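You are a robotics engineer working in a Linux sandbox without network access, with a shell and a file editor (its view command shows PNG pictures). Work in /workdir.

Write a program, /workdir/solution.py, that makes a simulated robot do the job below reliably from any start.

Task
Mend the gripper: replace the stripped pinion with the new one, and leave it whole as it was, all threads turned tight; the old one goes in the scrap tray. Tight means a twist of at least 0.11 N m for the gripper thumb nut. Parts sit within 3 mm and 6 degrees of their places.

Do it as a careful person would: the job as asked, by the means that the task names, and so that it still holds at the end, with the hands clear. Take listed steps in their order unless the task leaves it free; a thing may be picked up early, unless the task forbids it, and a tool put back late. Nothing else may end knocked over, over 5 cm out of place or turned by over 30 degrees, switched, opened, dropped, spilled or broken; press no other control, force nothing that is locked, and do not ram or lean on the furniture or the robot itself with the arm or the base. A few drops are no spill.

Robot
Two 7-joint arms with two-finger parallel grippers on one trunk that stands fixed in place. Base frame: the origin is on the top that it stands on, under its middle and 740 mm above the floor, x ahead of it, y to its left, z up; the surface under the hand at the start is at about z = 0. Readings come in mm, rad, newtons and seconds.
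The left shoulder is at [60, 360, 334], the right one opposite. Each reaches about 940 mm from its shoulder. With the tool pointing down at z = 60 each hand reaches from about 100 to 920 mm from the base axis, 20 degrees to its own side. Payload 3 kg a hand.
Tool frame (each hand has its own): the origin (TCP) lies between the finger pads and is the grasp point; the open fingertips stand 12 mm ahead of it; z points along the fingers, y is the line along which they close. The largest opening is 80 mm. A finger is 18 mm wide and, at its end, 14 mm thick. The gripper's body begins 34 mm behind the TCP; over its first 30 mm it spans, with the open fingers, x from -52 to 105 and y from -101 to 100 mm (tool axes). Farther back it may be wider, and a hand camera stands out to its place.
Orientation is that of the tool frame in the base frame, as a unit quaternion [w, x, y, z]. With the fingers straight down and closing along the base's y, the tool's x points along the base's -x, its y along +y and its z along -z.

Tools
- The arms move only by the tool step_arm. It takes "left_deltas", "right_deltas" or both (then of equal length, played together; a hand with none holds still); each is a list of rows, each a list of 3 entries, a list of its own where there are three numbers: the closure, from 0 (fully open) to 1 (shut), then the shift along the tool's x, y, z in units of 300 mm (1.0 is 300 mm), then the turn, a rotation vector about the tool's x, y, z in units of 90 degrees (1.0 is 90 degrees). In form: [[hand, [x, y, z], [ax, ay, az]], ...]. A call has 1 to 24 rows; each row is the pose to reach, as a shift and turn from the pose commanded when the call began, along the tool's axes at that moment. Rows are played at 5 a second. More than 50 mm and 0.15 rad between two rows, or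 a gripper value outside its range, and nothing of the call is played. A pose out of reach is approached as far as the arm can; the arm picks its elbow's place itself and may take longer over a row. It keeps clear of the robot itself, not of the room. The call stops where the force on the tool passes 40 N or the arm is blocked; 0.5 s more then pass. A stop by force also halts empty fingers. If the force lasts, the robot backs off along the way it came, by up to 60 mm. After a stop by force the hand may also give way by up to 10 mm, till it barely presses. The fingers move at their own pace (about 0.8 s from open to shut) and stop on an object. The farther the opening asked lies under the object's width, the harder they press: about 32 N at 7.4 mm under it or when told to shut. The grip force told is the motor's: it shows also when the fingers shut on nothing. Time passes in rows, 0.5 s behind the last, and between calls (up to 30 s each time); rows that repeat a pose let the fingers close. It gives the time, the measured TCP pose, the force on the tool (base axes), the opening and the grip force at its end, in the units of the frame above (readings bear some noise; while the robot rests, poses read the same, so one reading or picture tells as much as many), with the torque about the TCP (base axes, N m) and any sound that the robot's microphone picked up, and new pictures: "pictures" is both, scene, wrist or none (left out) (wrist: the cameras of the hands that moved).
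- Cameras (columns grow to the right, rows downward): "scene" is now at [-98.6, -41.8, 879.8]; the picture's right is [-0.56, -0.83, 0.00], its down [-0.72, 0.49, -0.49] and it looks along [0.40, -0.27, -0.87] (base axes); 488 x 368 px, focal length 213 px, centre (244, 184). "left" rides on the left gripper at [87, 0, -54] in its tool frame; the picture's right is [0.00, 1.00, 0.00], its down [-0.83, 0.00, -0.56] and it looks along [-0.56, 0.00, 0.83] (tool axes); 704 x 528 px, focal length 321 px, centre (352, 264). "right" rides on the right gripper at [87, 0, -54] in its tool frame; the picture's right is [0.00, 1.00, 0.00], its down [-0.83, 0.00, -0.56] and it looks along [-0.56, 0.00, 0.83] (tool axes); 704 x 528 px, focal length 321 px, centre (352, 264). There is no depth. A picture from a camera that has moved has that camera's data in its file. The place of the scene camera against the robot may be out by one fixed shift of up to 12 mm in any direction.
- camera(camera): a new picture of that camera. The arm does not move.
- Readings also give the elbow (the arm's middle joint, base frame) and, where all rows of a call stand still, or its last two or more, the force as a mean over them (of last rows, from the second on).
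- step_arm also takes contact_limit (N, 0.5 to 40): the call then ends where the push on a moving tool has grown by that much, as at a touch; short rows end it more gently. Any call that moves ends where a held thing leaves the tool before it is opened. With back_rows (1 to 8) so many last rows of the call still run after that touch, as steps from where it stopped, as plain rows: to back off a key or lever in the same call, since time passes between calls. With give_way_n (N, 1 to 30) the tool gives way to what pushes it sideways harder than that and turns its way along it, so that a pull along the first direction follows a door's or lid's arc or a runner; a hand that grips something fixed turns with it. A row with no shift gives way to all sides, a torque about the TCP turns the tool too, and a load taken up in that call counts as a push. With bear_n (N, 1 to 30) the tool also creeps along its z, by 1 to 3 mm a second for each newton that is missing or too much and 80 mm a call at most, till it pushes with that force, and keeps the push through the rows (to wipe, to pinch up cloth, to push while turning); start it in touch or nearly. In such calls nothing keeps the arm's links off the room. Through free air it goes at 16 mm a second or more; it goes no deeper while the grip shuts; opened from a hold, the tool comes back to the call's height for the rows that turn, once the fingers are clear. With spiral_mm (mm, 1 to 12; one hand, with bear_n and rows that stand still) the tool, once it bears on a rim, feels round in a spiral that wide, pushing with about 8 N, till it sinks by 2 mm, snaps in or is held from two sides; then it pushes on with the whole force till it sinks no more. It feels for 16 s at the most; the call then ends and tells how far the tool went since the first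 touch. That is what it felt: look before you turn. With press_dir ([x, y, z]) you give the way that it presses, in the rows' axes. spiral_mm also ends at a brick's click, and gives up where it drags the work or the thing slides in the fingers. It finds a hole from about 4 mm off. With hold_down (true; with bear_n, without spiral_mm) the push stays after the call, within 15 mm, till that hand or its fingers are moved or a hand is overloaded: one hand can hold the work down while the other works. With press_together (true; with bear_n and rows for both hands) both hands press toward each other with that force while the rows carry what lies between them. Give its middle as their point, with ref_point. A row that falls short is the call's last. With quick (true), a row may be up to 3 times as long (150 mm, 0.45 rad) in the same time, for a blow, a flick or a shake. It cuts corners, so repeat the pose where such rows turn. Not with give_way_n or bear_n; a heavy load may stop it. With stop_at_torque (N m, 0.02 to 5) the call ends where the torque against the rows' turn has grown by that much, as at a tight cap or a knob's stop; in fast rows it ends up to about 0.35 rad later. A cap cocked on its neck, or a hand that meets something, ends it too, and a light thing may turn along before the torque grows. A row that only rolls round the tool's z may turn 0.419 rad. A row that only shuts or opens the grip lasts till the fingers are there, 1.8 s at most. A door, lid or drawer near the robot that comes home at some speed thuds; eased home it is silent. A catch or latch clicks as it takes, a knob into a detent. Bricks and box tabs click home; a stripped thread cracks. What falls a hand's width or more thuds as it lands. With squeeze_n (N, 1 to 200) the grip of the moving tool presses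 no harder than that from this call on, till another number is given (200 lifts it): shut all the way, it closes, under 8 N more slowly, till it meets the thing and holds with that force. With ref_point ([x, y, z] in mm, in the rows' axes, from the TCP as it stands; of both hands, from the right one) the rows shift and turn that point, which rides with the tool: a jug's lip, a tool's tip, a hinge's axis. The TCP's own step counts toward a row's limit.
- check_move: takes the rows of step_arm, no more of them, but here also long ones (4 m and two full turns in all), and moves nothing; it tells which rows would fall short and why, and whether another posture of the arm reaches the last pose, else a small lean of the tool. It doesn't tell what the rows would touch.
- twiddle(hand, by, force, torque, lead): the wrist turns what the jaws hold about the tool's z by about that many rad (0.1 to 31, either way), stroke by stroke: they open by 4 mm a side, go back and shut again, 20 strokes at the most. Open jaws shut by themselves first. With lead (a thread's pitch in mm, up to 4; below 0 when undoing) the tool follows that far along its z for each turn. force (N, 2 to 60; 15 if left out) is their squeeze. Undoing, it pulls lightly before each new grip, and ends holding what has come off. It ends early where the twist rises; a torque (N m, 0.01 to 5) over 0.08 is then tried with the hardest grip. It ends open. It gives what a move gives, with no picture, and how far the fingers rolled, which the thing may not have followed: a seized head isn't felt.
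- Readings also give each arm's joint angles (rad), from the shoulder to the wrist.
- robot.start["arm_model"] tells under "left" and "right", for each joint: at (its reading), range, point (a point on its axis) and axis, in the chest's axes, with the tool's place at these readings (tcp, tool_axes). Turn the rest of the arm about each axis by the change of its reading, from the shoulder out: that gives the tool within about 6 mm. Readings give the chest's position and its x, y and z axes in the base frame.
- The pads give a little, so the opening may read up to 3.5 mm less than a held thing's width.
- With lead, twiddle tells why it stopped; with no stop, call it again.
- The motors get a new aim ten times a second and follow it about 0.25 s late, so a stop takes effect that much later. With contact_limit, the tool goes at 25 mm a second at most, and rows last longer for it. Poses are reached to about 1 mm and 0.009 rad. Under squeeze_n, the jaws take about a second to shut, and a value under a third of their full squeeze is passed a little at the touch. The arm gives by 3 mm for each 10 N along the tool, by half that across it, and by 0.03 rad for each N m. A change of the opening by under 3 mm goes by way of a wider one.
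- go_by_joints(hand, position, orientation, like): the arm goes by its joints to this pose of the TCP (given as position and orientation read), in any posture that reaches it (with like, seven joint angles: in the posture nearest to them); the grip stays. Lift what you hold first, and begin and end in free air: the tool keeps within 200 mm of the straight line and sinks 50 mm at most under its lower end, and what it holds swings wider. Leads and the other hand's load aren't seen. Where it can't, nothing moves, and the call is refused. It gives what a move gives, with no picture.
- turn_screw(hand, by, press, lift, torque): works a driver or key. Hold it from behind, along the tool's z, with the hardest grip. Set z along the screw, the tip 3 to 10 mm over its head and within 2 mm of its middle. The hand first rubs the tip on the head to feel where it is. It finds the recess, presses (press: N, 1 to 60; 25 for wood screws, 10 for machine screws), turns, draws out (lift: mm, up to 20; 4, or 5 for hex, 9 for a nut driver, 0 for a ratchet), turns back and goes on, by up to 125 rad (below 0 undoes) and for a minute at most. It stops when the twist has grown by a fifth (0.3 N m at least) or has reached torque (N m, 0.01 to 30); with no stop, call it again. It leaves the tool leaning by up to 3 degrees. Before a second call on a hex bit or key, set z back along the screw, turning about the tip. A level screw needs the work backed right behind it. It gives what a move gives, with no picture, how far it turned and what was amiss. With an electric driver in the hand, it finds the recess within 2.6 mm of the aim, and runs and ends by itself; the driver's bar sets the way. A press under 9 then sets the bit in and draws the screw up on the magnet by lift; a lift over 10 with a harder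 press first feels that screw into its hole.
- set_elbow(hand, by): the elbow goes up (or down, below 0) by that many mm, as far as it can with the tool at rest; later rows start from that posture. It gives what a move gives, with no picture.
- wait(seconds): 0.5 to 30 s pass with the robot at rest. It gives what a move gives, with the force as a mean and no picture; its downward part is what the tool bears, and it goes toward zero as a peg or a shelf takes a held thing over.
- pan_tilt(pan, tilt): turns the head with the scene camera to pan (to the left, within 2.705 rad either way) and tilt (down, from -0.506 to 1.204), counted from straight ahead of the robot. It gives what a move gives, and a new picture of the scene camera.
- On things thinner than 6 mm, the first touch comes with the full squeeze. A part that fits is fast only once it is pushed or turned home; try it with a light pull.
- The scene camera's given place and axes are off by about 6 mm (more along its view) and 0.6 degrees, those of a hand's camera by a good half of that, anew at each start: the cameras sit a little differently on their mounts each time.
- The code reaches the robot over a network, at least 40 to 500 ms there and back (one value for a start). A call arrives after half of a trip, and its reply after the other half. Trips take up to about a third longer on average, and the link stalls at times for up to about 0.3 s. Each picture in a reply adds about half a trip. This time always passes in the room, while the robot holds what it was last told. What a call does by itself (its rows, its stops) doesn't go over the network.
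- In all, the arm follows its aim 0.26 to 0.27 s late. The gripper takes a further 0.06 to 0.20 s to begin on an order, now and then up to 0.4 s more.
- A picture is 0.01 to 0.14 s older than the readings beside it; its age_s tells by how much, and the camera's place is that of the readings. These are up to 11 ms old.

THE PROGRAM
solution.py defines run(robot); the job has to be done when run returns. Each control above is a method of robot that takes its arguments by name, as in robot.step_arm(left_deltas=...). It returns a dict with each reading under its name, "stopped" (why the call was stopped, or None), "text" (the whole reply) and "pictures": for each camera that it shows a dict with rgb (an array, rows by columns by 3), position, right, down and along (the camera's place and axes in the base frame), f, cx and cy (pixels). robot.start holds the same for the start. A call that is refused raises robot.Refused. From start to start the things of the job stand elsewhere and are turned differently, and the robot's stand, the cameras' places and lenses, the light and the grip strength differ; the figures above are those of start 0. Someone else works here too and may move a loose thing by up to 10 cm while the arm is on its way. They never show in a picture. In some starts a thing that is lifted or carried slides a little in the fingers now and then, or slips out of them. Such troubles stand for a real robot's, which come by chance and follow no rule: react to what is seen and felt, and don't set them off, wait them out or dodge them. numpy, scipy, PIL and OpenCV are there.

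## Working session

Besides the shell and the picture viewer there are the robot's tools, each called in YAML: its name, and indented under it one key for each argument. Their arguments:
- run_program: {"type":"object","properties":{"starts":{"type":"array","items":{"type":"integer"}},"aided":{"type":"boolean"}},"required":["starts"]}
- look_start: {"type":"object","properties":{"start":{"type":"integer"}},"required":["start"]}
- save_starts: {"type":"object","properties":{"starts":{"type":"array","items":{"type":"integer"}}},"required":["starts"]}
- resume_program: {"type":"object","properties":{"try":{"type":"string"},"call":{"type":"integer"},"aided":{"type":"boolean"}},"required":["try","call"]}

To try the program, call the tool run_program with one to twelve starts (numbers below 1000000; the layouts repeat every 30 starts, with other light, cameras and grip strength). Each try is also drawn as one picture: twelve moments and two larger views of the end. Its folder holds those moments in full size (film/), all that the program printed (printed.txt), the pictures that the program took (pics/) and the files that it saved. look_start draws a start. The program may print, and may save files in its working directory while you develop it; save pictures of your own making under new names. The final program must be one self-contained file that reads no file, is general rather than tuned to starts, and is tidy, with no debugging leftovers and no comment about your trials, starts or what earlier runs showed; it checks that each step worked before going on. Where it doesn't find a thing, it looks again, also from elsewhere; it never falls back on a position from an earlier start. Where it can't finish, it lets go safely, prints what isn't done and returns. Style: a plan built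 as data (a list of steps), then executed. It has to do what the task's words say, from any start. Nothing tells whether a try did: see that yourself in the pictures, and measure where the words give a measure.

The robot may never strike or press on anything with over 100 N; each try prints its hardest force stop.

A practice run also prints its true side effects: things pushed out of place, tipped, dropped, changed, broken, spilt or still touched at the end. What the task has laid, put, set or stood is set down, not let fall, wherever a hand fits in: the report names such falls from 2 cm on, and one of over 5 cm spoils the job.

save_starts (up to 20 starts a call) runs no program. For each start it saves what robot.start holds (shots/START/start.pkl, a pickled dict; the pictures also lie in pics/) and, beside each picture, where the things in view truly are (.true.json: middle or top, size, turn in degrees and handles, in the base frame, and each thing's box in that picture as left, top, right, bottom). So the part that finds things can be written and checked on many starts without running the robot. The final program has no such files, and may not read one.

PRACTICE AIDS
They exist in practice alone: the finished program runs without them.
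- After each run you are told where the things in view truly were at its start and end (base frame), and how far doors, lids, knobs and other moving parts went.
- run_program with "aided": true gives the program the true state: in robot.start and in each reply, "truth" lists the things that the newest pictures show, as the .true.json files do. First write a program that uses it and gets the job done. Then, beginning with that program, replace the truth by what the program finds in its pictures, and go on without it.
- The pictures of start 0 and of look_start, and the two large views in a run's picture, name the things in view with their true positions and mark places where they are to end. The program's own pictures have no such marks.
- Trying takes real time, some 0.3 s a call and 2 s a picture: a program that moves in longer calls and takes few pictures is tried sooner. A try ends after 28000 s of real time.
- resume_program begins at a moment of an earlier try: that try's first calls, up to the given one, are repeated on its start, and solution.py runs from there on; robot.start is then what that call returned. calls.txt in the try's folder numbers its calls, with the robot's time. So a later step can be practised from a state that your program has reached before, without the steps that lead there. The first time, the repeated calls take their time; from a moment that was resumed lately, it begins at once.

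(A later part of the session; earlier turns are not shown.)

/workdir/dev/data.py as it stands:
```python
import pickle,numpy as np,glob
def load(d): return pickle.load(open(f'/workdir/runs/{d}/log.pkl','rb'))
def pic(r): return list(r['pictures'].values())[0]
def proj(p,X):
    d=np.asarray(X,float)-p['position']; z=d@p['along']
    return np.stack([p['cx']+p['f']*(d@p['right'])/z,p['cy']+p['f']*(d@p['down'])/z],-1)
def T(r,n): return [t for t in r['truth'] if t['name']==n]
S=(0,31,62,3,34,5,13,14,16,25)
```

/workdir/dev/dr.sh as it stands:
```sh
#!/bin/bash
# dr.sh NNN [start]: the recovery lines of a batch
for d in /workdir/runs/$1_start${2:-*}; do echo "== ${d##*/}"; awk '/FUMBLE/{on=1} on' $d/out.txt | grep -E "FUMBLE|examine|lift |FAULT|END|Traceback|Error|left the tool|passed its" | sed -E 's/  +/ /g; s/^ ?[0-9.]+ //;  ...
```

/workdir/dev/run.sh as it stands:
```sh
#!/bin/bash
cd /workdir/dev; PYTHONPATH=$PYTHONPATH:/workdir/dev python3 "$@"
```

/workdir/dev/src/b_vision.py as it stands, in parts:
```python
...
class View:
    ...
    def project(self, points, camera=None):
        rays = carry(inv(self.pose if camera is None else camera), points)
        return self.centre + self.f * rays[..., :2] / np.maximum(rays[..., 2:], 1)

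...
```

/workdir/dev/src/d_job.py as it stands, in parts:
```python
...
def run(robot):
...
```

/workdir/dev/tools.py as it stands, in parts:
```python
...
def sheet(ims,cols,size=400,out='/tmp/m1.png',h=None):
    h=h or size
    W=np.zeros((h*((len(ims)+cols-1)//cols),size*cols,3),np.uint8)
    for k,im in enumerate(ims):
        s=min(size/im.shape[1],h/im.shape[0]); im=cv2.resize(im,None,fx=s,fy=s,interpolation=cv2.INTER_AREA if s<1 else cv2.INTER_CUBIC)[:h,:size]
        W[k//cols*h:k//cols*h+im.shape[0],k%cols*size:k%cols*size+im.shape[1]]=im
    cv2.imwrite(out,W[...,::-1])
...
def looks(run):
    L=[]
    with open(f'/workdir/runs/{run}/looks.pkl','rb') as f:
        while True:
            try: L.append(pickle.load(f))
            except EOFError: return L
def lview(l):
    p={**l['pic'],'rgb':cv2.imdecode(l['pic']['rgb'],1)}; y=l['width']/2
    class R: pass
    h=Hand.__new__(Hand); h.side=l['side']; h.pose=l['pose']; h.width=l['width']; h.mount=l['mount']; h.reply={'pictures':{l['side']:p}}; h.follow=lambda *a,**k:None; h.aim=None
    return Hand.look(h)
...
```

run_program:
  starts: [0,1,2,5,6,7,8,9,10]
  aided: true

```text
start 0: the program ran to its end; ended at 1091 s after 655 calls; force stops 0; side effects: none; picture: runs/030_start0/film.png
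truly, at the start (base frame, mm): gripper housing middle [319.0, -293.0, 33.0], turned -58.0 degrees; gripper jaw middle [319.0, -309.0, 65.0], turned -58.0 degrees; gripper jaw middle [319.0, -277.0, 65.0], turned 122.0 degrees; pinion middle [313.0, -39.0, 12.0], turned 91.0 degrees; bearing bridge middle [319.0, -293.0, 51.0], turned -58.0 degrees; gripper thumb nut middle [285.0, -314.0, 63.0], turned -58.0 degrees; gripper thumb nut middle [353.0, -272.0, 63.0], turned -58.0 degrees; stripped pinion middle [319.0, -293.0, 48.0], turned -58.0 degrees; grip scrap tray top [344.0, -510.0, 4.0], turned -80.0 degrees; gripper leaflet middle [579.0, -127.0, 133.0], turned -93.0 degrees; scrap tray middle [344.0, -510.0, 12.0], turned -80.0 degrees; pinion board middle [384.0, 56.0, 7.0], turned -117.0 degrees
truly, at the end (base frame, mm): gripper housing middle [320.0, -295.0, 33.0], turned -60.0 degrees; gripper jaw middle [320.0, -310.0, 65.0], turned -60.0 degrees; gripper jaw middle [320.0, -279.0, 65.0], turned 120.0 degrees; pinion middle [313.0, -39.0, 12.0], turned 91.0 degrees; bearing bridge middle [320.0, -295.0, 51.0], turned -60.0 degrees; gripper thumb nut middle [354.0, -275.0, 63.0], turned -60.0 degrees; stripped pinion middle [320.0, -295.0, 48.0], turned -61.0 degrees; grip scrap tray top [344.0, -510.0, 4.0], turned -80.0 degrees
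Could not regain first thumb nut 2: the first thumb nut cannot be picked up
Could not regain first thumb nut 2: the first thumb nut cannot be picked up
Could not regain first thumb nut 2: the first thumb nut cannot be picked up
Could not regain first thumb nut 2: the first thumb nut cannot be picked up
Could not regain first thumb nut 2: the first thumb nut cannot be picked up
Not done: regain first thumb nut 2; fumble first thumb nut 2; regain first thumb nut 3; fumble first thumb nut 3; take off the first thumb nut

start 1: the program ran to its end; ended at 1735 s after 975 calls; force stops 6, the hardest at 48 N; side effects: none; picture: runs/030_start1/film.png
truly, at the start (base frame, mm): gripper housing middle [302.0, -53.0, 33.0], turned -117.0 degrees; gripper jaw middle [288.0, -62.0, 65.0], turned -117.0 degrees; gripper jaw middle [315.0, -45.0, 65.0], turned 63.0 degrees; pinion middle [140.0, -175.0, 12.0], turned 50.0 degrees; bearing bridge middle [302.0, -53.0, 51.0], turned -117.0 degrees; gripper thumb nut middle [266.0, -35.0, 63.0], turned -117.0 degrees; gripper thumb nut middle [337.0, -72.0, 63.0], turned -117.0 degrees; grip scrap tray top [262.0, -230.0, 4.0], turned -164.0 degrees; gripper leaflet middle [493.0, -269.0, 133.0], turned -90.0 degrees; scrap tray middle [262.0, -230.0, 12.0], turned -164.0 degrees; pinion board middle [290.0, 132.0, 7.0], turned -110.0 degrees
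truly, at the end (base frame, mm): gripper housing middle [300.0, -55.0, 33.0], turned -114.0 degrees; gripper jaw middle [287.0, -64.0, 65.0], turned -114.0 degrees; gripper jaw middle [312.0, -48.0, 65.0], turned 66.0 degrees; pinion middle [140.0, -175.0, 12.0], turned 50.0 degrees; bearing bridge middle [444.0, 180.0, 4.0], turned -112.0 degrees; gripper thumb nut middle [205.0, 60.0, 8.0], turned 67.0 degrees; gripper thumb nut middle [415.0, 90.0, 8.0], turned -31.0 degrees; stripped pinion middle [300.0, -55.0, 48.0], turned -117.0 degrees; grip scrap tray top [262.0, -230.0, 4.0], turned -164.0 degrees; gripper leaflet middle [493.0, -269.0, 133.0], turned -90.0 degrees
Could not put the stripped pinion in the scrap tray: the stripped pinion is not to be found
Could not put the stripped pinion in the scrap tray: the stripped pinion is not to be found
Could not put the stripped pinion in the scrap tray: the stripped pinion is not to be found
Could not put the stripped pinion in the scrap tray: the stripped pinion is not to be found
Could not put the stripped pinion in the scrap tray: stopped in row 2 (left hand): the force on the tool passed its limit at 40 N (the readings are from 
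Could not free the hand: stopped in row 3 (left hand): the force on the tool passed its limit at 40 N (the readings are from 
Could not free the hand: stopped in row 2 (left hand): the force on the tool passed its limit at 40 N (the readings are from 
Could not free the hand: stopped in row 2 (left hand): the force on the tool passed its limit at 40 N (the readings are from 
Not done: put the stripped pinion in the scrap tray; line up the jaws; regain new pinion 0; fumble new pinion 0; regain new pinion 1; fumble new pinion 1; regain new pinion 2; fumble new pinion 2; put in the new pinion

start 2: the program ran to its end; ended at 1045 s after 479 calls; force stops 0; side effects: none; picture: runs/030_start2/film.png
truly, at the start (base frame, mm): gripper housing middle [309.0, -117.0, 33.0], turned -106.0 degrees; gripper jaw middle [297.0, -128.0, 65.0], turned -106.0 degrees; gripper jaw middle [320.0, -107.0, 65.0], turned 74.0 degrees; pinion middle [324.0, 54.0, 12.0], turned 74.0 degrees; bearing bridge middle [309.0, -117.0, 51.0], turned -106.0 degrees; gripper thumb nut middle [270.0, -106.0, 63.0], turned -106.0 degrees; gripper thumb nut middle [347.0, -128.0, 63.0], turned -106.0 degrees; stripped pinion middle [309.0, -117.0, 48.0], turned -106.0 degrees; grip scrap tray top [146.0, -136.0, 4.0], turned -8.0 degrees; gripper leaflet middle [553.0, -140.0, 133.0], turned -92.0 degrees; pinion board middle [344.0, 151.0, 7.0], turned -100.0 degrees
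truly, at the end (base frame, mm): gripper housing middle [309.0, -118.0, 33.0], turned -107.0 degrees; gripper jaw middle [297.0, -129.0, 65.0], turned -107.0 degrees; gripper jaw middle [320.0, -108.0, 65.0], turned 73.0 degrees; pinion middle [324.0, 54.0, 12.0], turned 74.0 degrees; bearing bridge middle [309.0, -118.0, 51.0], turned -107.0 degrees; gripper thumb nut middle [217.0, -130.0, 8.0], turned -54.0 degrees; gripper thumb nut middle [347.0, -130.0, 63.0], turned -107.0 degrees; stripped pinion middle [309.0, -118.0, 48.0], turned -107.0 degrees; grip scrap tray top [144.0, -136.0, 4.0], turned -7.0 degrees
Could not regain first thumb nut 2: the first thumb nut cannot be picked up
Could not regain first thumb nut 2: the first thumb nut cannot be picked up
Could not regain first thumb nut 2: the first thumb nut cannot be picked up
Could not regain first thumb nut 2: the first thumb nut cannot be picked up
Could not regain first thumb nut 2: the first thumb nut cannot be picked up
Not done: regain first thumb nut 2; fumble first thumb nut 2; regain first thumb nut 3; fumble first thumb nut 3; take off the first thumb nut

start 5: the program ran to its end; ended at 1326 s after 990 calls; force stops 1, the hardest at 40 N; side effects: none; picture: runs/030_start5/film.png
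truly, at the start (base frame, mm): gripper housing middle [281.0, 36.0, 33.0], turned -87.0 degrees; gripper jaw middle [274.0, 22.0, 65.0], turned -87.0 degrees; gripper jaw middle [288.0, 50.0, 65.0], turned 93.0 degrees; pinion middle [451.0, 9.0, 12.0], turned 89.0 degrees; bearing bridge middle [281.0, 36.0, 51.0], turned -87.0 degrees; grip scrap tray top [295.0, -174.0, 4.0], turned -60.0 degrees; gripper leaflet middle [599.0, 38.0, 133.0], turned -92.0 degrees; pinion board middle [407.0, 287.0, 7.0], turned -103.0 degrees
truly, at the end (base frame, mm): gripper housing middle [279.0, 36.0, 33.0], turned -78.0 degrees; gripper jaw middle [274.0, 24.0, 65.0], turned -78.0 degrees; gripper jaw middle [285.0, 49.0, 65.0], turned 102.0 degrees; pinion middle [451.0, 9.0, 12.0], turned 89.0 degrees; bearing bridge middle [176.0, -90.0, 4.0], turned -68.0 degrees; gripper thumb nut middle [414.0, -89.0, 8.0], turned 67.0 degrees; stripped pinion middle [291.0, 44.0, 53.0], turned -74.0 degrees; grip scrap tray top [295.0, -174.0, 4.0], turned -60.0 degrees
Could not put the stripped pinion in the scrap tray: the stripped pinion is not to be found
Could not put the stripped pinion in the scrap tray: the stripped pinion is not to be found
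Could not put the stripped pinion in the scrap tray: the stripped pinion is not to be found
Could not put the stripped pinion in the scrap tray: the stripped pinion is not to be found
Could not put the stripped pinion in the scrap tray: the stripped pinion is not to be found
Not done: put the stripped pinion in the scrap tray; line up the jaws; regain new pinion 0; fumble new pinion 0; regain new pinion 1; fumble new pinion 1; regain new pinion 2; fumble new pinion 2; put in the new pinion

start 6: the program ran to its end; ended at 641 s after 847 calls; force stops 0; side effects: none; picture: runs/030_start6/film.png
truly, at the start (base frame, mm): gripper housing middle [248.0, 20.0, 33.0], turned -105.0 degrees; gripper jaw middle [237.0, 9.0, 65.0], turned -105.0 degrees; gripper jaw middle [260.0, 31.0, 65.0], turned 75.0 degrees; pinion middle [374.0, 96.0, 12.0], turned -120.0 degrees; bearing bridge middle [248.0, 20.0, 51.0], turned -105.0 degrees; grip scrap tray top [331.0, -148.0, 4.0], turned 80.0 degrees; gripper leaflet middle [605.0, -72.0, 133.0], turned -82.0 degrees; pinion board middle [363.0, 233.0, 7.0], turned -75.0 degrees; scrap tray middle [331.0, -148.0, 12.0], turned 80.0 degrees
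truly, at the end (base frame, mm): gripper housing middle [250.0, 19.0, 33.0], turned -96.0 degrees; gripper jaw middle [241.0, 7.0, 65.0], turned -96.0 degrees; gripper jaw middle [259.0, 33.0, 65.0], turned 83.0 degrees; pinion middle [374.0, 96.0, 12.0], turned -120.0 degrees; bearing bridge middle [175.0, -135.0, 4.0], turned 157.0 degrees; gripper thumb nut middle [430.0, -30.0, 8.0], turned -24.0 degrees; gripper thumb nut middle [429.0, 46.0, 8.0], turned 45.0 degrees; stripped pinion middle [250.0, 19.0, 48.0], turned -94.0 degrees; grip scrap tray top [331.0, -148.0, 4.0], turned 80.0 degrees; scrap tray middle [331.0, -148.0, 12.0], turned 80.0 degrees; pinion board middle [363.0, 233.0, 7.0], turned -75.0 degrees; gripper leaflet middle [605.0, -72.0, 133.0], turned -82.0 degrees
Could not fumble bearing bridge 1: the hand cannot reach into the housing
Could not free the hand: the arm finds no way up
Could not free the hand: the arm finds no way up
Could not free the hand: the arm finds no way up
Could not fumble bearing bridge 2: the hand cannot reach into the housing
Could not free the hand: the arm finds no way up
Could not free the hand: the arm finds no way up
Could not free the hand: the arm finds no way up
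Could not regain bearing bridge 3: the arm finds no way up
Could not free the hand: the arm finds no way up
Could not free the hand: the arm finds no way up
Could not free the hand: the arm finds no way up
Could not regain bearing bridge 3: the arm finds no way up
Could not free the hand: the arm finds no way up
Could not free the hand: the arm finds no way up
Could not free the hand: the arm finds no way up
Could not regain bearing bridge 3: the arm finds no way up
Could not free the hand: the arm finds no way up
Could not free the hand: the arm finds no way up
Could not free the hand: the arm finds no way up
Could not regain bearing bridge 3: the arm finds no way up
Could not free the hand: the arm finds no way up
Could not free the hand: the arm finds no way up
Could not free the hand: the arm finds no way up
Could not regain bearing bridge 3: the arm finds no way up
Could not free the hand: the arm finds no way up
Could not free the hand: the arm finds no way up
Could not free the hand: the arm finds no way up
Not done: regain bearing bridge 3; fumble bearing bridge 3; take off the bearing bridge

start 7: the program ran to its end; ended at 953 s after 488 calls; force stops 0; side effects: none; picture: runs/030_start7/film.png
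truly, at the start (base frame, mm): gripper housing middle [337.0, 62.0, 33.0], turned -112.0 degrees; gripper jaw middle [325.0, 52.0, 65.0], turned -112.0 degrees; gripper jaw middle [350.0, 71.0, 65.0], turned 68.0 degrees; pinion middle [147.0, 83.0, 12.0], turned -45.0 degrees; bearing bridge middle [337.0, 62.0, 51.0], turned -112.0 degrees; grip scrap tray top [255.0, -108.0, 4.0], turned -30.0 degrees; gripper leaflet middle [555.0, 12.0, 133.0], turned -89.0 degrees; pinion board middle [301.0, 231.0, 7.0], turned -115.0 degrees
truly, at the end (base frame, mm): gripper housing middle [262.0, 91.0, 33.0], turned 71.0 degrees; gripper jaw middle [274.0, 102.0, 65.0], turned 71.0 degrees; gripper jaw middle [250.0, 80.0, 65.0], turned -109.0 degrees; pinion middle [147.0, 83.0, 12.0], turned -45.0 degrees; bearing bridge middle [262.0, 91.0, 51.0], turned 71.0 degrees; gripper thumb nut middle [224.0, 105.0, 78.0], turned -81.0 degrees; gripper thumb nut middle [224.0, 104.0, 63.0], turned 71.0 degrees; stripped pinion middle [262.0, 91.0, 48.0], turned 72.0 degrees; grip scrap tray top [255.0, -108.0, 4.0], turned -30.0 degrees
Could not regain first thumb nut 2: the first thumb nut cannot be picked up
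Could not regain first thumb nut 2: the first thumb nut cannot be picked up
Could not regain first thumb nut 2: the first thumb nut cannot be picked up
Could not regain first thumb nut 2: the first thumb nut cannot be picked up
Could not regain first thumb nut 2: the first thumb nut cannot be picked up
Not done: regain first thumb nut 2; fumble first thumb nut 2; regain first thumb nut 3; fumble first thumb nut 3; take off the first thumb nut

start 8: the program ran to its end; ended at 1102 s after 797 calls; force stops 0; side effects: none; picture: runs/030_start8/film.png
truly, at the start (base frame, mm): gripper housing middle [333.0, -118.0, 33.0], turned -81.0 degrees; gripper jaw middle [327.0, -133.0, 65.0], turned -81.0 degrees; gripper jaw middle [338.0, -104.0, 65.0], turned 99.0 degrees; pinion middle [278.0, 67.0, 20.0], turned 168.0 degrees; bearing bridge middle [333.0, -118.0, 51.0], turned -81.0 degrees; gripper thumb nut middle [293.0, -125.0, 63.0], turned -81.0 degrees; gripper thumb nut middle [372.0, -112.0, 63.0], turned -81.0 degrees; gripper leaflet middle [540.0, -232.0, 133.0], turned -91.0 degrees; scrap tray middle [255.0, -387.0, 12.0], turned -68.0 degrees; pinion board middle [313.0, 97.0, 7.0], turned -100.0 degrees
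truly, at the end (base frame, mm): gripper housing middle [333.0, -121.0, 33.0], turned -85.0 degrees; gripper jaw middle [327.0, -135.0, 65.0], turned -84.0 degrees; gripper jaw middle [340.0, -107.0, 65.0], turned 95.0 degrees; pinion middle [278.0, 67.0, 20.0], turned 168.0 degrees; bearing bridge middle [333.0, -121.0, 51.0], turned -85.0 degrees; gripper thumb nut middle [431.0, 90.0, 8.0], turned -64.0 degrees; gripper thumb nut middle [373.0, -117.0, 63.0], turned -85.0 degrees; grip scrap tray top [255.0, -387.0, 4.0], turned -68.0 degrees; pinion board middle [313.0, 97.0, 7.0], turned -100.0 degrees; gripper leaflet middle [540.0, -232.0, 133.0], turned -91.0 degrees
Could not regain first thumb nut 1: a pose was out of reach
Could not free the hand: stopped in row 6 (left hand): the arm was blocked (arm near the robot's body); the commanded pose is
Could not free the hand: stopped in row 2 (left hand): the arm was blocked (arm near the robot's body); the commanded pose is
Could not free the hand: stopped in row 2 (left hand): the arm was blocked (arm near the robot's body); the commanded pose is
Could not regain first thumb nut 1: stopped in row 1 (left hand): the arm was blocked (arm near the robot's body); the commanded pose is
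Could not regain first thumb nut 1: a pose was out of reach
Could not regain first thumb nut 1: a pose was out of reach
The gripper is mended, and the stripped pinion is in the scrap tray.

start 9: the program ran to its end; ended at 674 s after 419 calls; force stops 5, the hardest at 40 N; side effects: none; picture: runs/030_start9/film.png
truly, at the start (base frame, mm): gripper housing middle [285.0, 74.0, 33.0], turned -132.0 degrees; gripper jaw middle [270.0, 70.0, 65.0], turned -132.0 degrees; gripper jaw middle [300.0, 79.0, 65.0], turned 48.0 degrees; pinion middle [471.0, 136.0, 12.0], turned -60.0 degrees; bearing bridge middle [285.0, 74.0, 51.0], turned -132.0 degrees; grip scrap tray top [326.0, -187.0, 4.0], turned -99.0 degrees; gripper leaflet middle [616.0, 54.0, 133.0], turned -87.0 degrees; pinion board middle [400.0, 300.0, 7.0], turned -97.0 degrees; scrap tray middle [326.0, -187.0, 12.0], turned -99.0 degrees
truly, at the end (base frame, mm): gripper housing middle [291.0, 82.0, 33.0], turned -114.0 degrees; gripper jaw middle [277.0, 71.0, 65.0], turned -114.0 degrees; gripper jaw middle [480.0, -229.0, 29.0], turned 92.0 degrees; pinion middle [471.0, 136.0, 12.0], turned -60.0 degrees; bearing bridge middle [470.0, -220.0, 12.0], turned 94.0 degrees; gripper thumb nut middle [402.0, -46.0, 8.0], turned 145.0 degrees; stripped pinion middle [291.0, 82.0, 48.0], turned -103.0 degrees; grip scrap tray top [326.0, -187.0, 4.0], turned -99.0 degrees
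Could not regain bearing bridge 1: stopped in row 9 (right hand): the force on the tool passed its limit at 40 N (the readings are from
Could not regain bearing bridge 1: stopped in row 9 (right hand): the force on the tool passed its limit at 40 N (the readings are from
Could not regain bearing bridge 1: stopped in row 9 (right hand): the force on the tool passed its limit at 40 N (the readings are from
Could not regain bearing bridge 1: stopped in row 9 (right hand): the force on the tool passed its limit at 40 N (the readings are from
Could not regain bearing bridge 1: stopped in row 9 (right hand): the force on the tool passed its limit at 40 N (the readings are from
Not done: regain bearing bridge 1; fumble bearing bridge 1; regain bearing bridge 2; fumble bearing bridge 2; regain bearing bridge 3; fumble bearing bridge 3; take off the bearing bridge

start 10: the program ran to its end; ended at 1208 s after 632 calls; force stops 0; side effects: none; picture: runs/030_start10/film.png
truly, at the start (base frame, mm): gripper housing middle [329.0, 56.0, 33.0], turned -73.0 degrees; gripper jaw middle [325.0, 41.0, 65.0], turned -73.0 degrees; gripper jaw middle [333.0, 71.0, 65.0], turned 107.0 degrees; pinion middle [197.0, 106.0, 12.0], turned -105.0 degrees; bearing bridge middle [329.0, 56.0, 51.0], turned -73.0 degrees; grip scrap tray top [292.0, -160.0, 4.0], turned -57.0 degrees; gripper leaflet middle [547.0, 37.0, 133.0], turned -86.0 degrees; pinion board middle [296.0, 337.0, 7.0], turned -79.0 degrees
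truly, at the end (base frame, mm): gripper housing middle [331.0, 53.0, 33.0], turned -51.0 degrees; gripper jaw middle [335.0, 37.0, 65.0], turned -52.0 degrees; gripper jaw middle [328.0, 69.0, 65.0], turned 129.0 degrees; pinion middle [197.0, 106.0, 12.0], turned -105.0 degrees; bearing bridge middle [332.0, 19.0, 60.0], turned -141.0 degrees; gripper thumb nut middle [220.0, -46.0, 8.0], turned 53.0 degrees; stripped pinion middle [331.0, 53.0, 48.0], turned -48.0 degrees; grip scrap tray top [292.0, -160.0, 4.0], turned -57.0 degrees
Could not regain bearing bridge 1: the bearing bridge cannot be picked up
Could not regain bearing bridge 1: the bearing bridge cannot be picked up
Could not regain bearing bridge 1: the bearing bridge cannot be picked up
Could not regain bearing bridge 1: the bearing bridge cannot be picked up
Could not regain bearing bridge 1: the bearing bridge cannot be picked up
Not done: regain bearing bridge 1; fumble bearing bridge 1; regain bearing bridge 2; fumble bearing bridge 2; regain bearing bridge 3; fumble bearing bridge 3; take off the bearing bridge
```

```bash
cd /workdir/dev; for s in 0 2 7 8; do ./dr.sh 030 $s | head -24; done
```

```text
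== 030_start0
c148 FUMBLE nut low [ 0.3 38.5 79.2]
c164 ex -> True q0.71 #17 (305.6 -300.4 75.1 y-2.9 t159) err[-0.6 0.1 0.7] y0 T157 rel[ 1. 11. 67.] 
c179 lift w22.8 hold[-5.4 0. 2.7] inhand146 lean19
c196 ex -> True q0.88 #22 (389.6 -116.9 12.8 y-21.6 t89) err[-0.1 -0.8 0.9] y0 T90 rel[ 113. -156. 12.] 
c214 lift w22.5 hold[ 9.7 0. 14.1] inhand60 lean29
c233 ex -> True q0.96 #27 (349.5 -134.7 0.0 y3.4 t0) err[ 0.5 -0.7 -0. ] y0 T0 rel[ 124. -107. 8.] 
c251 lift w22.6 hold[-0.1 0. 15.7] inhand0 lean0
c256 FUMBLE nut low [ 2.1 41. 81.5]
c273 ex -> True q0.61 #32 (255.6 -341.2 -3.6 y1.1 t1) err[-0.4 -0.1 -3.7] y0 T180 rel[-7. 78. 8.] 
c359 FAULT regain nut 2 the nut cannot be picked up
c432 FAULT regain nut 2 the nut cannot be picked up
c505 FAULT regain nut 2 the nut cannot be picked up
c578 FAULT regain nut 2 the nut cannot be picked up
c651 FAULT regain nut 2 the nut cannot be picked up
c655 END drift (-0.9 0.1 0.0 y-1.0 t0)
== 030_start2
c142 FUMBLE nut aside [ 21.7 56.4 116.8]
c165 ex -> True q0.43 #20 (251.8 -27.7 12.8 y-72.7 t89) err[-0.2 -0. 0.9] y0 T90 rel[77. 85. 12.] 
c165 ex -> True q0.43 #20 (251.8 -27.7 12.8 y-72.7 t89) err[-0.2 -0. 0.9] y0 T90 rel[77. 85. 12.] 
c175 lift w22.2 hold[-9.6 0. 13.1] inhand69 lean21
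c192 ex -> True q0.98 #25 (229.2 16.6 0.0 y6.9 t0) err[ 0.2 -0.4 -0.1] y0 T0 rel[107. 116. 8.] 
c205 lift w22.5 hold[ 0.3 0. 16.4] inhand0 lean0
c210 FUMBLE nut aside [-34.5 33.9 117.7]
c233 ex -> True q0.76 #33 (217.5 -130.4 0.0 y7.7 t0) err[ 0.5 -0.4 -0. ] y0 T0 rel[-38. 85. 8.] 
c233 ex -> True q0.76 #33 (217.5 -130.4 0.0 y7.7 t0) err[ 0.5 -0.4 -0. ] y0 T0 rel[-38. 85. 8.] 
c291 FAULT regain nut 2 the nut cannot be picked up
c337 FAULT regain nut 2 the nut cannot be picked up
c383 FAULT regain nut 2 the nut cannot be picked up
c429 FAULT regain nut 2 the nut cannot be picked up
c475 FAULT regain nut 2 the nut cannot be picked up
c479 END drift (-1.9 0.1 0.0 y-1.1 t0)
== 030_start7
c156 FUMBLE nut over [ -0.2 38.1 117. ]
c170 ex -> True q0.61 #17 (300.0 78.7 60.8 y-0.8 t1) err[-0.1 0.8 -0.2] y0 T0 rel[-1. 39. 69.] FITTED
c217 lift w22.7 hold[ 0. 0. 18.] inhand0 lean0
c226 FUMBLE nut low [-0.1 39.6 75.7]
c242 ex -> True q0.53 #23 (223.5 104.9 75.1 y-101.4 t177) err[-0.1 0.9 4.2] y0 T0 rel[ 0. 41. 78.] 
c300 FAULT regain nut 2 the nut cannot be picked up
c346 FAULT regain nut 2 the nut cannot be picked up
c392 FAULT regain nut 2 the nut cannot be picked up
c438 FAULT regain nut 2 the nut cannot be picked up
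c484 FAULT regain nut 2 the nut cannot be picked up
c488 END drift (-1.9 80.4 0.0 y3.7 t0)
== 030_start8
c146 FUMBLE nut over [ 1.8 39.3 116.5]
c169 ex -> True q0.64 #20 (232.1 -51.5 16.4 y-7.6 t177) err[-0.1 0.2 0.4] y0 T180 rel[78. 94. 8.] 
c169 ex -> True q0.64 #20 (232.1 -51.5 16.4 y-7.6 t177) err[-0.1 0.2 0.4] y0 T180 rel[78. 94. 8.] 
c177 lift w22.6 hold[4. 0. 4.1] inhand155 lean23
c183 FAULT regain nut 1 a pose was out of reach
c201 FAULT free the hand stopped in row 6 (left hand): the arm was blocked (arm near the robot's body); the commanded pose is now 
c209 FAULT free the hand stopped in row 2 (left hand): the arm was blocked (arm near the robot's body); the commanded pose is now 
c213 FAULT free the hand stopped in row 2 (left hand): the arm was blocked (arm near the robot's body); the commanded pose is now 
c217 FAULT regain nut 1 stopped in row 1 (left hand): the arm was blocked (arm near the robot's body); the commanded pose is now t
c238 ex -> True q0.96 #30 (179.3 -3.5 16.7 y-87.6 t179) err[ 0.2 -0.5 0.7] y0 T180 rel[132. 142. 8.] 
c253 lift w22.7 hold[5.7 0. 4.7] inhand146 lean33
c258 FAULT regain nut 1 a pose was out of reach
c289 ex -> True q0.95 #36 (247.1 -2.2 16.3 y90.0 t178) err[ 0.2 -0.5 0.4] y0 T180 rel[126. 74. 8.] 
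c304 lift w22.7 hold[4.6 0. 3.7] inhand154 lean26
c310 FAULT regain nut 1 a pose was out of reach
c333 ex -> True q0.95 #42 (214.8 40.8 16.7 y-179.7 t179) err[-0.1 -0.3 0.8] y0 T180 rel[172. 102. 8.] 
c355 ex -> True q0.56 #49 (249.2 -43.3 16.6 y-179.5 t179) err[ 0.1 -0.3 0.6] y0 T180 rel[85. 76. 8.] 
c355 ex -> True q0.56 #49 (249.2 -43.3 16.6 y-179.5 t179) err[ 0.1 -0.3 0.6] y0 T180 rel[85. 76. 8.] 
c373 lift w22.7 hold[6.3 0. 4.6] inhand146 lean33
c391 ex -> True q0.93 #54 (406.6 2.3 16.4 y84.8 t178) err[-0.2 0.3 0.4] y0 T180 rel[115. -85. 8.] 
c405 lift w23.3 hold[-3.2 0. 1.7] inhand163 lean18
c427 ex -> True q0.93 #59 (446.6 29.8 16.5 y172.8 t178) err[0.5 0. 0.6] y0 T180 rel[ 139. -127. 8.] 
c442 lift w22.5 hold[-4.5 0. 3.7] inhand155 lean23
```

```bash
cd /workdir/dev; for s in 6 9 10 1 5; do ./dr.sh 030 $s | head -16; done
```

```text
== 030_start6
c306 FUMBLE bridge aside [ 0.7 -5.9 119.2]
c320 ex -> True q0.52 #24 (256.6 17.9 67.2 y-5.1 t0) err[ 0.6 -1.1 0.1] y-0 T0 rel[ 1. -5. 71.] 
c335 lift w27.2 hold[30.1 0. 9.1] inhand14 lean14
c382 lift w27.5 hold[38.1 0. 5.2] inhand17 lean19
c413 lift w27.3 hold[39. 0. 9.8] inhand9 lean9
c438 lift w26.8 hold[27.4 0. 15.8] inhand0 lean0
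c442 FAULT fumble bridge 1 the hand cannot reach into the housing
c460 FAULT free the hand the arm finds no way up
c470 FAULT free the hand the arm finds no way up
c478 FAULT free the hand the arm finds no way up
c492 lift w27.0 hold[27.2 0. 15.8] inhand0 lean0
c496 FAULT fumble bridge 2 the hand cannot reach into the housing
c515 FAULT free the hand the arm finds no way up
c537 FAULT free the hand the arm finds no way up
c552 FAULT free the hand the arm finds no way up
== 030_start9
c316 FUMBLE bridge over [ 2.4 -0.6 119.8]
c330 ex -> True q0.60 #26 (301.9 104.4 47.1 y154.6 t0) err[-0. -0.6 -0. ] y-0 T180 rel[27. 0. 51.] 
c369 lift w27.1 hold[-26.1 0. 16.4] inhand0 lean0
c387 FAULT regain bridge 1 stopped in row 9 (right hand): the force on the tool passed its limit at 40 N (the readings are from af
c394 FAULT regain bridge 1 stopped in row 9 (right hand): the force on the tool passed its limit at 40 N (the readings are from af
c401 FAULT regain bridge 1 stopped in row 9 (right hand): the force on the tool passed its limit at 40 N (the readings are from af
c408 FAULT regain bridge 1 stopped in row 9 (right hand): the force on the tool passed its limit at 40 N (the readings are from af
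c415 FAULT regain bridge 1 stopped in row 9 (right hand): the force on the tool passed its limit at 40 N (the readings are from af
c419 END drift (9.5 1.8 0.0 y18.0 t0)
== 030_start10
c303 FUMBLE bridge aside [ -7. 21.9 117. ]
c342 ex -> False q0.13 #25 (295.1 18.1 0.0 y-0.0 t0) err[-36.9 -0.9 -56.1] y51 T90 rel[-27. 20. 60.] 
c395 ex -> True q0.55 #41 (329.1 22.7 61.2 y-59.7 t90) err[-0.6 0.6 1.2] y-9 T90 rel[-28. 21. 60.] 
c444 FAULT regain bridge 1 the bridge cannot be picked up
c490 FAULT regain bridge 1 the bridge cannot be picked up
c536 FAULT regain bridge 1 the bridge cannot be picked up
c582 FAULT regain bridge 1 the bridge cannot be picked up
c628 FAULT regain bridge 1 the bridge cannot be picked up
c632 END drift (-2.1 -1.9 0.0 y22.1 t0)
== 030_start1
c402 FUMBLE stripped pinion low [-0.1 -2.6 71.4]
c421 ex -> False q0.12 #28 (302.5 -55.6 0.0 y-0.0 t0) err[ 2.5 -0.6 -36. ] y-3 T0 rel[-0. 0. 48.] 
c445 ex -> False q0.25 #36 (302.5 -55.6 0.0 y-0.0 t0) err[ 2.5 -0.6 -36. ] y-3 T0 rel[-0. 0. 48.] 
c491 ex -> False q0.24 #43 (302.5 -55.6 0.0 y-0.0 t0) err[ 2.5 -0.6 -36. ] y-3 T0 rel[-0. 0. 48.] 
c530 ex -> False q0.11 #53 (302.5 -55.6 0.0 y-0.0 t0) err[ 2.5 -0.6 -36. ] y-3 T0 rel[-1. 1. 48.] 
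c551 FAULT put the stripped pinion in the scrap tray the stripped pinion is not to be found
c569 ex -> False q0.13 #64 (302.5 -55.6 0.0 y-0.0 t0) err[ 2.5 -0.6 -36. ] y-3 T0 rel[-1. 1. 48.] 
c611 ex -> False q0.12 #75 (302.5 -55.6 0.0 y-0.0 t0) err[ 2.5 -0.6 -36. ] y-3 T0 rel[-1. 1. 48.] 
c635 ex -> False q0.25 #83 (302.5 -55.6 0.0 y-0.0 t0) err[ 2.5 -0.6 -36. ] y-3 T0 rel[-1. 1. 48.] 
c681 ex -> False q0.22 #90 (302.5 -55.6 0.0 y-0.0 t0) err[ 2.5 -0.6 -36. ] y-3 T0 rel[-1. 1. 48.] 
c681 FAULT put the stripped pinion in the scrap tray the stripped pinion is not to be found
c699 ex -> False q0.16 #94 (302.5 -55.6 0.0 y-0.0 t0) err[ 2.5 -0.6 -36. ] y-3 T0 rel[-1. 1. 48.] 
c723 ex -> False q0.27 #102 (302.5 -55.6 0.0 y-0.0 t0) err[ 2.5 -0.6 -36. ] y-3 T0 rel[-1. 1. 48.] 
c769 ex -> False q0.21 #109 (302.5 -55.6 0.0 y-0.0 t0) err[ 2.5 -0.6 -36. ] y-3 T0 rel[-1. 1. 48.] 
c792 ex -> False q0.13 #113 (302.5 -55.6 0.0 y-0.0 t0) err[ 2.5 -0.6 -36. ] y-3 T0 rel[-1. 1. 48.] 
== 030_start5
c337 FUMBLE stripped pinion over [ 0.7 3.4 108.9]
c362 ex -> False q0.14 #28 (276.5 35.7 0.0 y-0.0 t0) err[-14.5 -8.3 -41. ] y14 T79 rel[ 5. -14. 53.] 
c391 ex -> False q0.18 #35 (276.5 35.7 0.0 y-0.0 t0) err[-14.5 -8.3 -41. ] y14 T79 rel[ 5. -14. 53.] 
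c438 ex -> False q0.14 #49 (276.5 35.7 0.0 y-0.0 t0) err[-14.5 -8.3 -41. ] y14 T79 rel[ 5. -13. 53.] 
c456 ex -> False q0.25 #55 (276.5 35.7 0.0 y-0.0 t0) err[-14.5 -8.3 -41. ] y14 T79 rel[ 5. -13. 53.] 
c570 ex -> False q0.23 #67 (276.5 35.7 0.0 y-0.0 t0) err[-14.5 -8.3 -41. ] y14 T79 rel[ 5. -13. 53.] 
c570 ex -> False q0.23 #67 (276.5 35.7 0.0 y-0.0 t0) err[-14.5 -8.3 -41. ] y14 T79 rel[ 5. -13. 53.] 
c570 FAULT put the stripped pinion in the scrap tray the stripped pinion is not to be found
c588 ex -> False q0.14 #71 (276.5 35.7 0.0 y-0.0 t0) err[-14.5 -8.3 -41. ] y14 T79 rel[ 5. -13. 53.] 
c603 ex -> True q0.41 #76 (154.9 -106.3 17.9 y153.2 t126) err[-139.7 -141.2 -42.2] y-13 T79 rel[ 5. -13. 53.] 
c619 ex -> False q0.24 #81 (154.9 -106.3 17.9 y153.2 t126) err[-139.7 -141.2 -42.2] y-13 T79 rel[ 5. -13. 53.] 
c652 FAULT put the stripped pinion in the scrap tray the stripped pinion is not to be found
c668 ex -> False q0.28 #92 (154.9 -106.3 17.9 y153.2 t126) err[-139.7 -141.2 -42.2] y-13 T79 rel[ 5. -13. 53.] 
c728 ex -> False q0.14 #103 (154.9 -106.3 17.9 y153.2 t126) err[-139.7 -141.2 -42.2] y-13 T79 rel[ 5. -13. 53.] 
c749 FAULT put the stripped pinion in the scrap tray the stripped pinion is not to be found
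```

```bash
cd /workdir/dev; awk '/FUMBLE/{n++} n==1' /workdir/runs/030_start7/out.txt | sed 's/   */ /g' | cut -c1-170 | head -30; echo; awk '/FUMBLE/{n++} n==2' /workdir/runs/030_start2/out.txt | sed 's/   */ /g' | cut -c1-170 | head -24;  echo; awk '/FUMBLE/{n++} n==1' /workdir/runs/030_start6/out.txt | sed 's/   */ /g' | cut -c1-170 | head -64
```

```text
 201.1 c156 FUMBLE first thumb nut over [ -0.2 38.1 117. ]
 202.3 c157 recover 
 203.3 c158 retreat 
 207.8 c161 joints [-0.154, -0.333, 0.138, 2.293, 0.052, 1.178, -0.045] [0.0, -0.328, 0.0, 2.297, 0.002, 1.175, -0.005] 
 207.8 c161 STEP regain first thumb nut 1 [0.0, -0.328, 0.0]
 207.8 c161 find first thumb nut
 222.3 c170 track gripper housing . -> True q0.61 #17 (337.8 66.4 0.0 y72.1 t0) err[-0.2 0.4 -0. ] y0 T0 jaws[-14.2, 12.9]
 222.3 c170 examine first thumb nut [301.3 78. 0. ] -> True q0.61 #17 (300.0 78.7 60.8 y-0.8 t1) err[-0.1 0.8 -0.2] y0 T0 rel[-1. 39. 69.] FITTED
 222.3 c170 unscrew first thumb nut
 226.9 c174 track gripper housing . -> True q0.67 #18 (338.1 66.4 0.0 y72.0 t0) err[ 0.1 0.4 -0. ] y-0 T0 jaws[-14.3, 12.8]
 226.9 c174 check_seat first thumb nut . -> 0.26 q0.93 #18 err[ 0.1 0.8 -0.1] y0 T0
 238.9 c201 span -0.5..2.7 top 77.0 z 78.8
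 256.2 c212 Fz 0.01 z 79.8
 261.1 c215 Fz -0.07 z 83.3
 261.1 c215 is_free -> True depth 7
 263.5 c217 lift first thumb nut (300.2 77.9 65.3 y60.5 t0) -> None w22.7 hold[ 0. 0. 18.] inhand0 lean0
 263.5 c217 STEP fumble first thumb nut 1 [0.532, 0.227, 0.518]
 265.3 c221 track gripper housing . -> True q0.61 #19 (262.0 92.1 0.0 y71.4 t0) err[-0. 1.1 -0. ] y0 T0 jaws[13.2, -15.3]
 267.7 c225 track gripper housing . -> True q0.62 #20 (261.9 92.2 0.0 y71.4 t0) err[-0.1 1.2 -0. ] y0 T0 jaws[13.2, -15.3]

 310.6 c210 FUMBLE first thumb nut aside [-34.5 33.9 117.7]
 311.9 c211 ! {} [266.6, -141.1, 134.0] yaw -1.19 F [0.2, 0.4, 0.1] w 32.4 heard: thud
 311.9 c211 recover 
 313.1 c212 retreat 
 317.7 c215 joints [0.482, -0.358, -0.433, 2.288, -0.157, 1.185, 0.131] [-0.003, -0.326, 0.003, 2.295, 0.002, 1.176, -0.005] 
 317.7 c215 STEP regain first thumb nut 2 [-0.003, -0.326, 0.003]
 317.7 c215 find first thumb nut
 348.1 c233 track gripper housing . -> True q0.61 #33 (309.0 -117.7 0.0 y73.3 t0) err[ 0. 0.3 -0. ] y0 T0 jaws[-14.3, 12.5]
 348.1 c233 examine first thumb nut [ 217.2 -130.1 0.7] -> True q0.76 #33 (217.5 -130.4 0.0 y7.7 t0) err[ 0.5 -0.4 -0. ] y0 T0 rel[-38. 85. 8.] 
 348.1 c233 examine first thumb nut [ 266.6 -141.1 0. ] -> True q0.76 #33 (217.5 -130.4 0.0 y7.7 t0) err[ 0.5 -0.4 -0. ] y0 T0 rel[-38. 85. 8.] 
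 348.1 c233 fetch first thumb nut
 348.1 c233 pick_up first thumb nut
 348.1 c233 retreat 
 355.7 c236 joints [-0.305, -0.344, 0.276, 2.295, 0.101, 1.183, -0.084] [-0.009, -0.326, 0.007, 2.295, 0.0, 1.176, -0.002] 
 376.3 c240 calibrate 
 380.4 c243 track gripper housing . -> True q0.60 #34 (306.0 -117.8 0.0 y73.2 t0) err[-3. 0.2 -0. ] y0 T0 jaws[-13.3, 13.5]
 395.9 c256 -> None right q0.69 #39 [-2.5 3. -2.4] [0.2 0.1 0.1] err[-1.1 -1. -0. ] y0 T0
 395.9 c256 pick_up first thumb nut
 395.9 c256 retreat 
 400.7 c259 joints [-0.201, -0.332, 0.176, 2.286, 0.068, 1.182, -0.056] [-0.012, -0.328, 0.009, 2.299, 0.009, 1.171, -0.005] 
 421.7 c263 pick_up first thumb nut
 421.7 c263 retreat 
 423.5 c266 joints [-0.007, -0.33, 0.005, 2.299, 0.003, 1.175, 0.0] [-0.007, -0.33, 0.005, 2.299, 0.003, 1.175, 0.0] 
 444.4 c270 pick_up first thumb nut

 414.0 c306 FUMBLE bearing bridge aside [ 0.7 -5.9 119.2]
 415.2 c307 recover 
 416.2 c308 retreat 
 419.8 c311 joints [0.183, -0.335, -0.168, 2.299, -0.056, 1.176, 0.047] [0.002, -0.328, -0.002, 2.297, 0.0, 1.173, 0.0] 
 419.8 c311 STEP regain bearing bridge 1 [0.002, -0.328, -0.002]
 419.8 c311 find bearing bridge
 433.2 c320 track gripper housing . -> True q0.52 #24 (250.7 18.0 0.0 y84.2 t0) err[ 0.7 -1. -0. ] y0 T0 jaws[-12.0, 15.7]
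 433.2 c320 examine bearing bridge [283.1 15.5 0. ] -> True q0.52 #24 (256.6 17.9 67.2 y-5.1 t0) err[ 0.6 -1.1 0.1] y-0 T0 rel[ 1. -5. 71.] 
 433.2 c320 fetch bearing bridge
 433.2 c320 pick_up bearing bridge
 439.4 c324 track bearing bridge . -> True q0.71 #25 (256.8 17.8 67.2 y-5.0 t0) err[ 0.8 -1.2 0.1] y-0 T0 
 452.2 c335 lift bearing bridge (256.8 17.8 67.2 y-5.0 t0) -> None w27.2 hold[30.1 0. 9.1] inhand14 lean14
 452.2 c335 put_down 
 453.1 c336 check_hold . -> None q0.57 #26 hold[29.9 0. 9.5] err[ 1.7 -0.3 -0.3] y-0 T0
 453.1 c337 x t: row 7, 8, 9, 10, 11, 12 (row 7: the arm would meet the robot's body; short by 18.0 mm and 0.087 rad; another posture of t
 453.1 c339 x t: row 7, 8, 9, 10, 11 (row 7: the arm would meet the robot's body; short by 18.0 mm and 0.087 rad; another posture of the a
 458.2 c342 elbow [-0.281, 0.164, 1.042] [-0.279, 0.164, 1.04] 
 463.3 c344 ! {'contact_limit': 2.5} row 5 (right hand): the force on the tool changed b [193.3, -115.0, 16.6] yaw 0.79 F [0.2, -0.9, 0.0] w 27.2
 466.0 c346 let_go -> None 
 466.9 c347 track bearing bridge . -> True q0.74 #27 (175.5 -135.0 0.0 y45.3 t0) err[ 1.5 -0. -0.1] y0 T0 
 466.9 c347 pick_up bearing bridge
 466.9 c348 x t: row 1, 2 (row 1: the arm would meet the robot's body; short by 5.0 mm and 0.105 rad; another posture of the arm reaches t
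 466.9 c349 x t: row 2, 6 (row 2: the arm would meet the robot's body; short by 28.0 mm and 0.087 rad; another posture of the arm reaches 
 466.9 c350 x t: row 1, 2, 3 (row 1: the arm would meet the robot's body; short by 2.0 mm and 0.105 rad; another posture of the arm reache
 466.9 c351 x t: row 2, 6 (row 2: the arm would meet the robot's body; short by 28.0 mm and 0.087 rad; another posture of the arm reaches 
 466.9 c352 x t: row 3, 4 (row 3: the arm would meet the robot's body; short by 6.0 mm and 0.017 rad; another posture of the arm reaches t
 466.9 c353 x t: row 7, 8 (row 7: the arm would meet the robot's body; short by 23.0 mm and 0.0 rad; another posture of the arm reaches th
 466.9 c354 x t: row 1, 2, 3, 4 (row 1: the arm would meet the robot's body; short by 10.0 mm and 0.122 rad; another posture of the arm re
 466.9 c355 x t: row 2, 3, 4, 5, 6, 7, 8, 9, 10, 11 (row 2: the arm would meet the robot's body; short by 35.0 mm and 0.0 rad; another pos
 466.9 c356 x t: row 3, 4, 5, 6 (row 3: the arm would meet the robot's body; short by 5.0 mm and 0.017 rad; another posture of the arm rea
 466.9 c357 x t: row 3, 12, 13 (row 3: the arm would meet the robot's body; short by 6.0 mm and 0.0 rad; another posture of the arm reache
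 466.9 c358 x t: row 13, 14 (row 13: the arm would meet the robot's body; short by 0.0 mm and 3.054 rad; another posture of the arm reache
 466.9 c359 x t: row 6, 7, 8, 9, 10, 11, 12, 13, 14, 15 (row 6: the arm would meet the robot's body; short by 7.0 mm and 0.262 rad; anothe
 466.9 c360 x t: row 1, 2, 3, 4, 5 (row 1: the arm would meet the robot's body; short by 4.0 mm and 0.122 rad; another posture of the arm 
 466.9 c361 x t: row 5 (row 5: the arm would meet the robot's body; short by 16.0 mm and 0.14 rad; another posture of the arm reaches the 
 466.9 c362 x t: row 13 (row 13: the arm would meet the robot's body; short by 36.0 mm and 3.787 rad; another posture of the arm reaches t
 466.9 c363 x t: row 7, 8, 9, 10, 11, 12, 13, 14 (row 7: the arm would meet the robot's body; short by 12.0 mm and 0.314 rad; another post
 471.1 c367 elbow [-0.504, 0.246, 1.239] [-0.504, 0.246, 1.239] 
 472.9 c368 track bearing bridge . -> True q0.78 #28 (175.6 -135.0 0.0 y45.2 t0) err[ 1.6 0. -0.1] y0 T0 
 487.2 c382 lift bearing bridge (175.6 -135.0 0.0 y45.2 t0) -> None w27.5 hold[38.1 0. 5.2] inhand17 lean19
 487.2 c382 put_down 
 488.0 c383 check_hold . -> None q0.37 #29 hold[38.8 -0. 5.1] err[1.1 0.3 0.1] y1 T0
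 489.6 c387 elbow [-0.504, 0.25, 1.232] [-0.506, 0.25, 1.234] 
 494.7 c389 ! {'contact_limit': 2.5} row 6 (right hand): the force on the tool changed b [198.6, -112.8, 16.5] yaw 0.78 F [1.5, -0.5, 1.4] w 27.5
 497.5 c391 let_go -> None 
 498.3 c392 track bearing bridge . -> True q0.84 #30 (173.3 -138.7 0.0 y44.4 t0) err[ 1.3 -0.7 -0.1] y0 T0 
 498.3 c392 pick_up bearing bridge
 498.3 c393 x t: row 1, 2 (row 1: the arm would meet the robot's body; short by 1.0 mm and 0.105 rad; another posture of the arm reaches t
 498.3 c394 x t: row 2, 3, 6 (row 2: the arm would meet the robot's body; short by 33.0 mm and 0.122 rad; another posture of the arm reach
 498.3 c395 x t: row 1, 2, 3 (row 1: the arm would meet the robot's body; short by 5.0 mm and 0.122 rad; another posture of the arm reache
 498.3 c396 x t: row 1, 2, 3, 4, 5 (row 1: the arm would meet the robot's body; short by 9.0 mm and 0.087 rad; another posture of the arm 
 498.3 c397 x t: row 1, 2, 3, 4, 5, 6, 7, 8, 9, 10, 11, 12 (row 1: the arm would meet the robot's body; short by 33.0 mm and 0.0 rad; anot
 498.3 c398 x t: row 5, 6, 7, 8, 9, 10, 11, 12, 13, 14 (row 5: the arm would meet the robot's body; short by 0.0 mm and 0.087 rad; another
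 498.3 c399 x t: row 1, 2, 3, 4, 5, 6 (row 1: the arm would meet the robot's body; short by 1.0 mm and 0.087 rad; another posture of the a
 506.6 c403 track bearing bridge . -> True q0.81 #31 (172.6 -138.8 0.0 y44.4 t0) err[ 0.6 -0.8 -0.1] y0 T0 
 517.3 c413 lift bearing bridge (172.6 -138.8 0.0 y44.4 t0) -> None w27.3 hold[39. 0. 9.8] inhand9 lean9
 517.3 c413 put_down 
 518.2 c414 check_hold . -> None q0.52 #32 hold[39. -0. 9.1] err[ 0.6 -0.3 0.9] y0 T0
 524.7 c419 ! {'contact_limit': 2.5} row 6 (right hand): the force on the tool changed b [136.8, -134.7, 15.5] yaw -3.14 F [0.9, 0.1, 0.6] w 27.3
 527.1 c421 let_go -> None 
 528.0 c422 track bearing bridge . -> True q0.48 #33 (174.8 -134.4 0.0 y1.1 t0) err[ 0.8 -0.4 -0.2] y0 T0 
 528.0 c422 pick_up bearing bridge
 530.2 c426 track bearing bridge . -> True q0.53 #34 (174.5 -134.6 0.0 y1.3 t0) err[ 0.5 -0.6 -0.2] y0 T0 
 543.0 c438 lift bearing bridge (174.5 -134.6 0.0 y1.3 t0) -> None w26.8 hold[27.4 0. 15.8] inhand0 lean0
```

```bash
cd /workdir/dev; cat > t.py <<'E'
from tools import *
ims=[]
def crop(run,n,pt,r=130):
    l={l['n']:l for l in looks(run)}[n]; v=lview(l); c=v.project(np.array(pt,float)).astype(int)
    im=np.uint8(255*(v.rgb/255)**.7); im=np.pad(im,((r,r),(r,r),(0,0)))[c[1]:c[1]+2*r,c[0]:c[0]+2*r].copy()
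    im=cv2.resize(im,(400,400),interpolation=cv2.INTER_CUBIC); cv2.putText(im,run[-2:]+' #%d'%n,(5,20),0,.6,(255,0,0),2); ims.append(im)
for n in (24,25,26,27): crop('030_start9',n,(295,90,55))
for n in (22,23,24,25): crop('030_start10',n,(330,40,55))
for n in (25,26,27,28): crop('030_start5',n,(285,40,50),100)
sheet(ims,4,400)
E
./run.sh t.py
```

```text
(no output)
```

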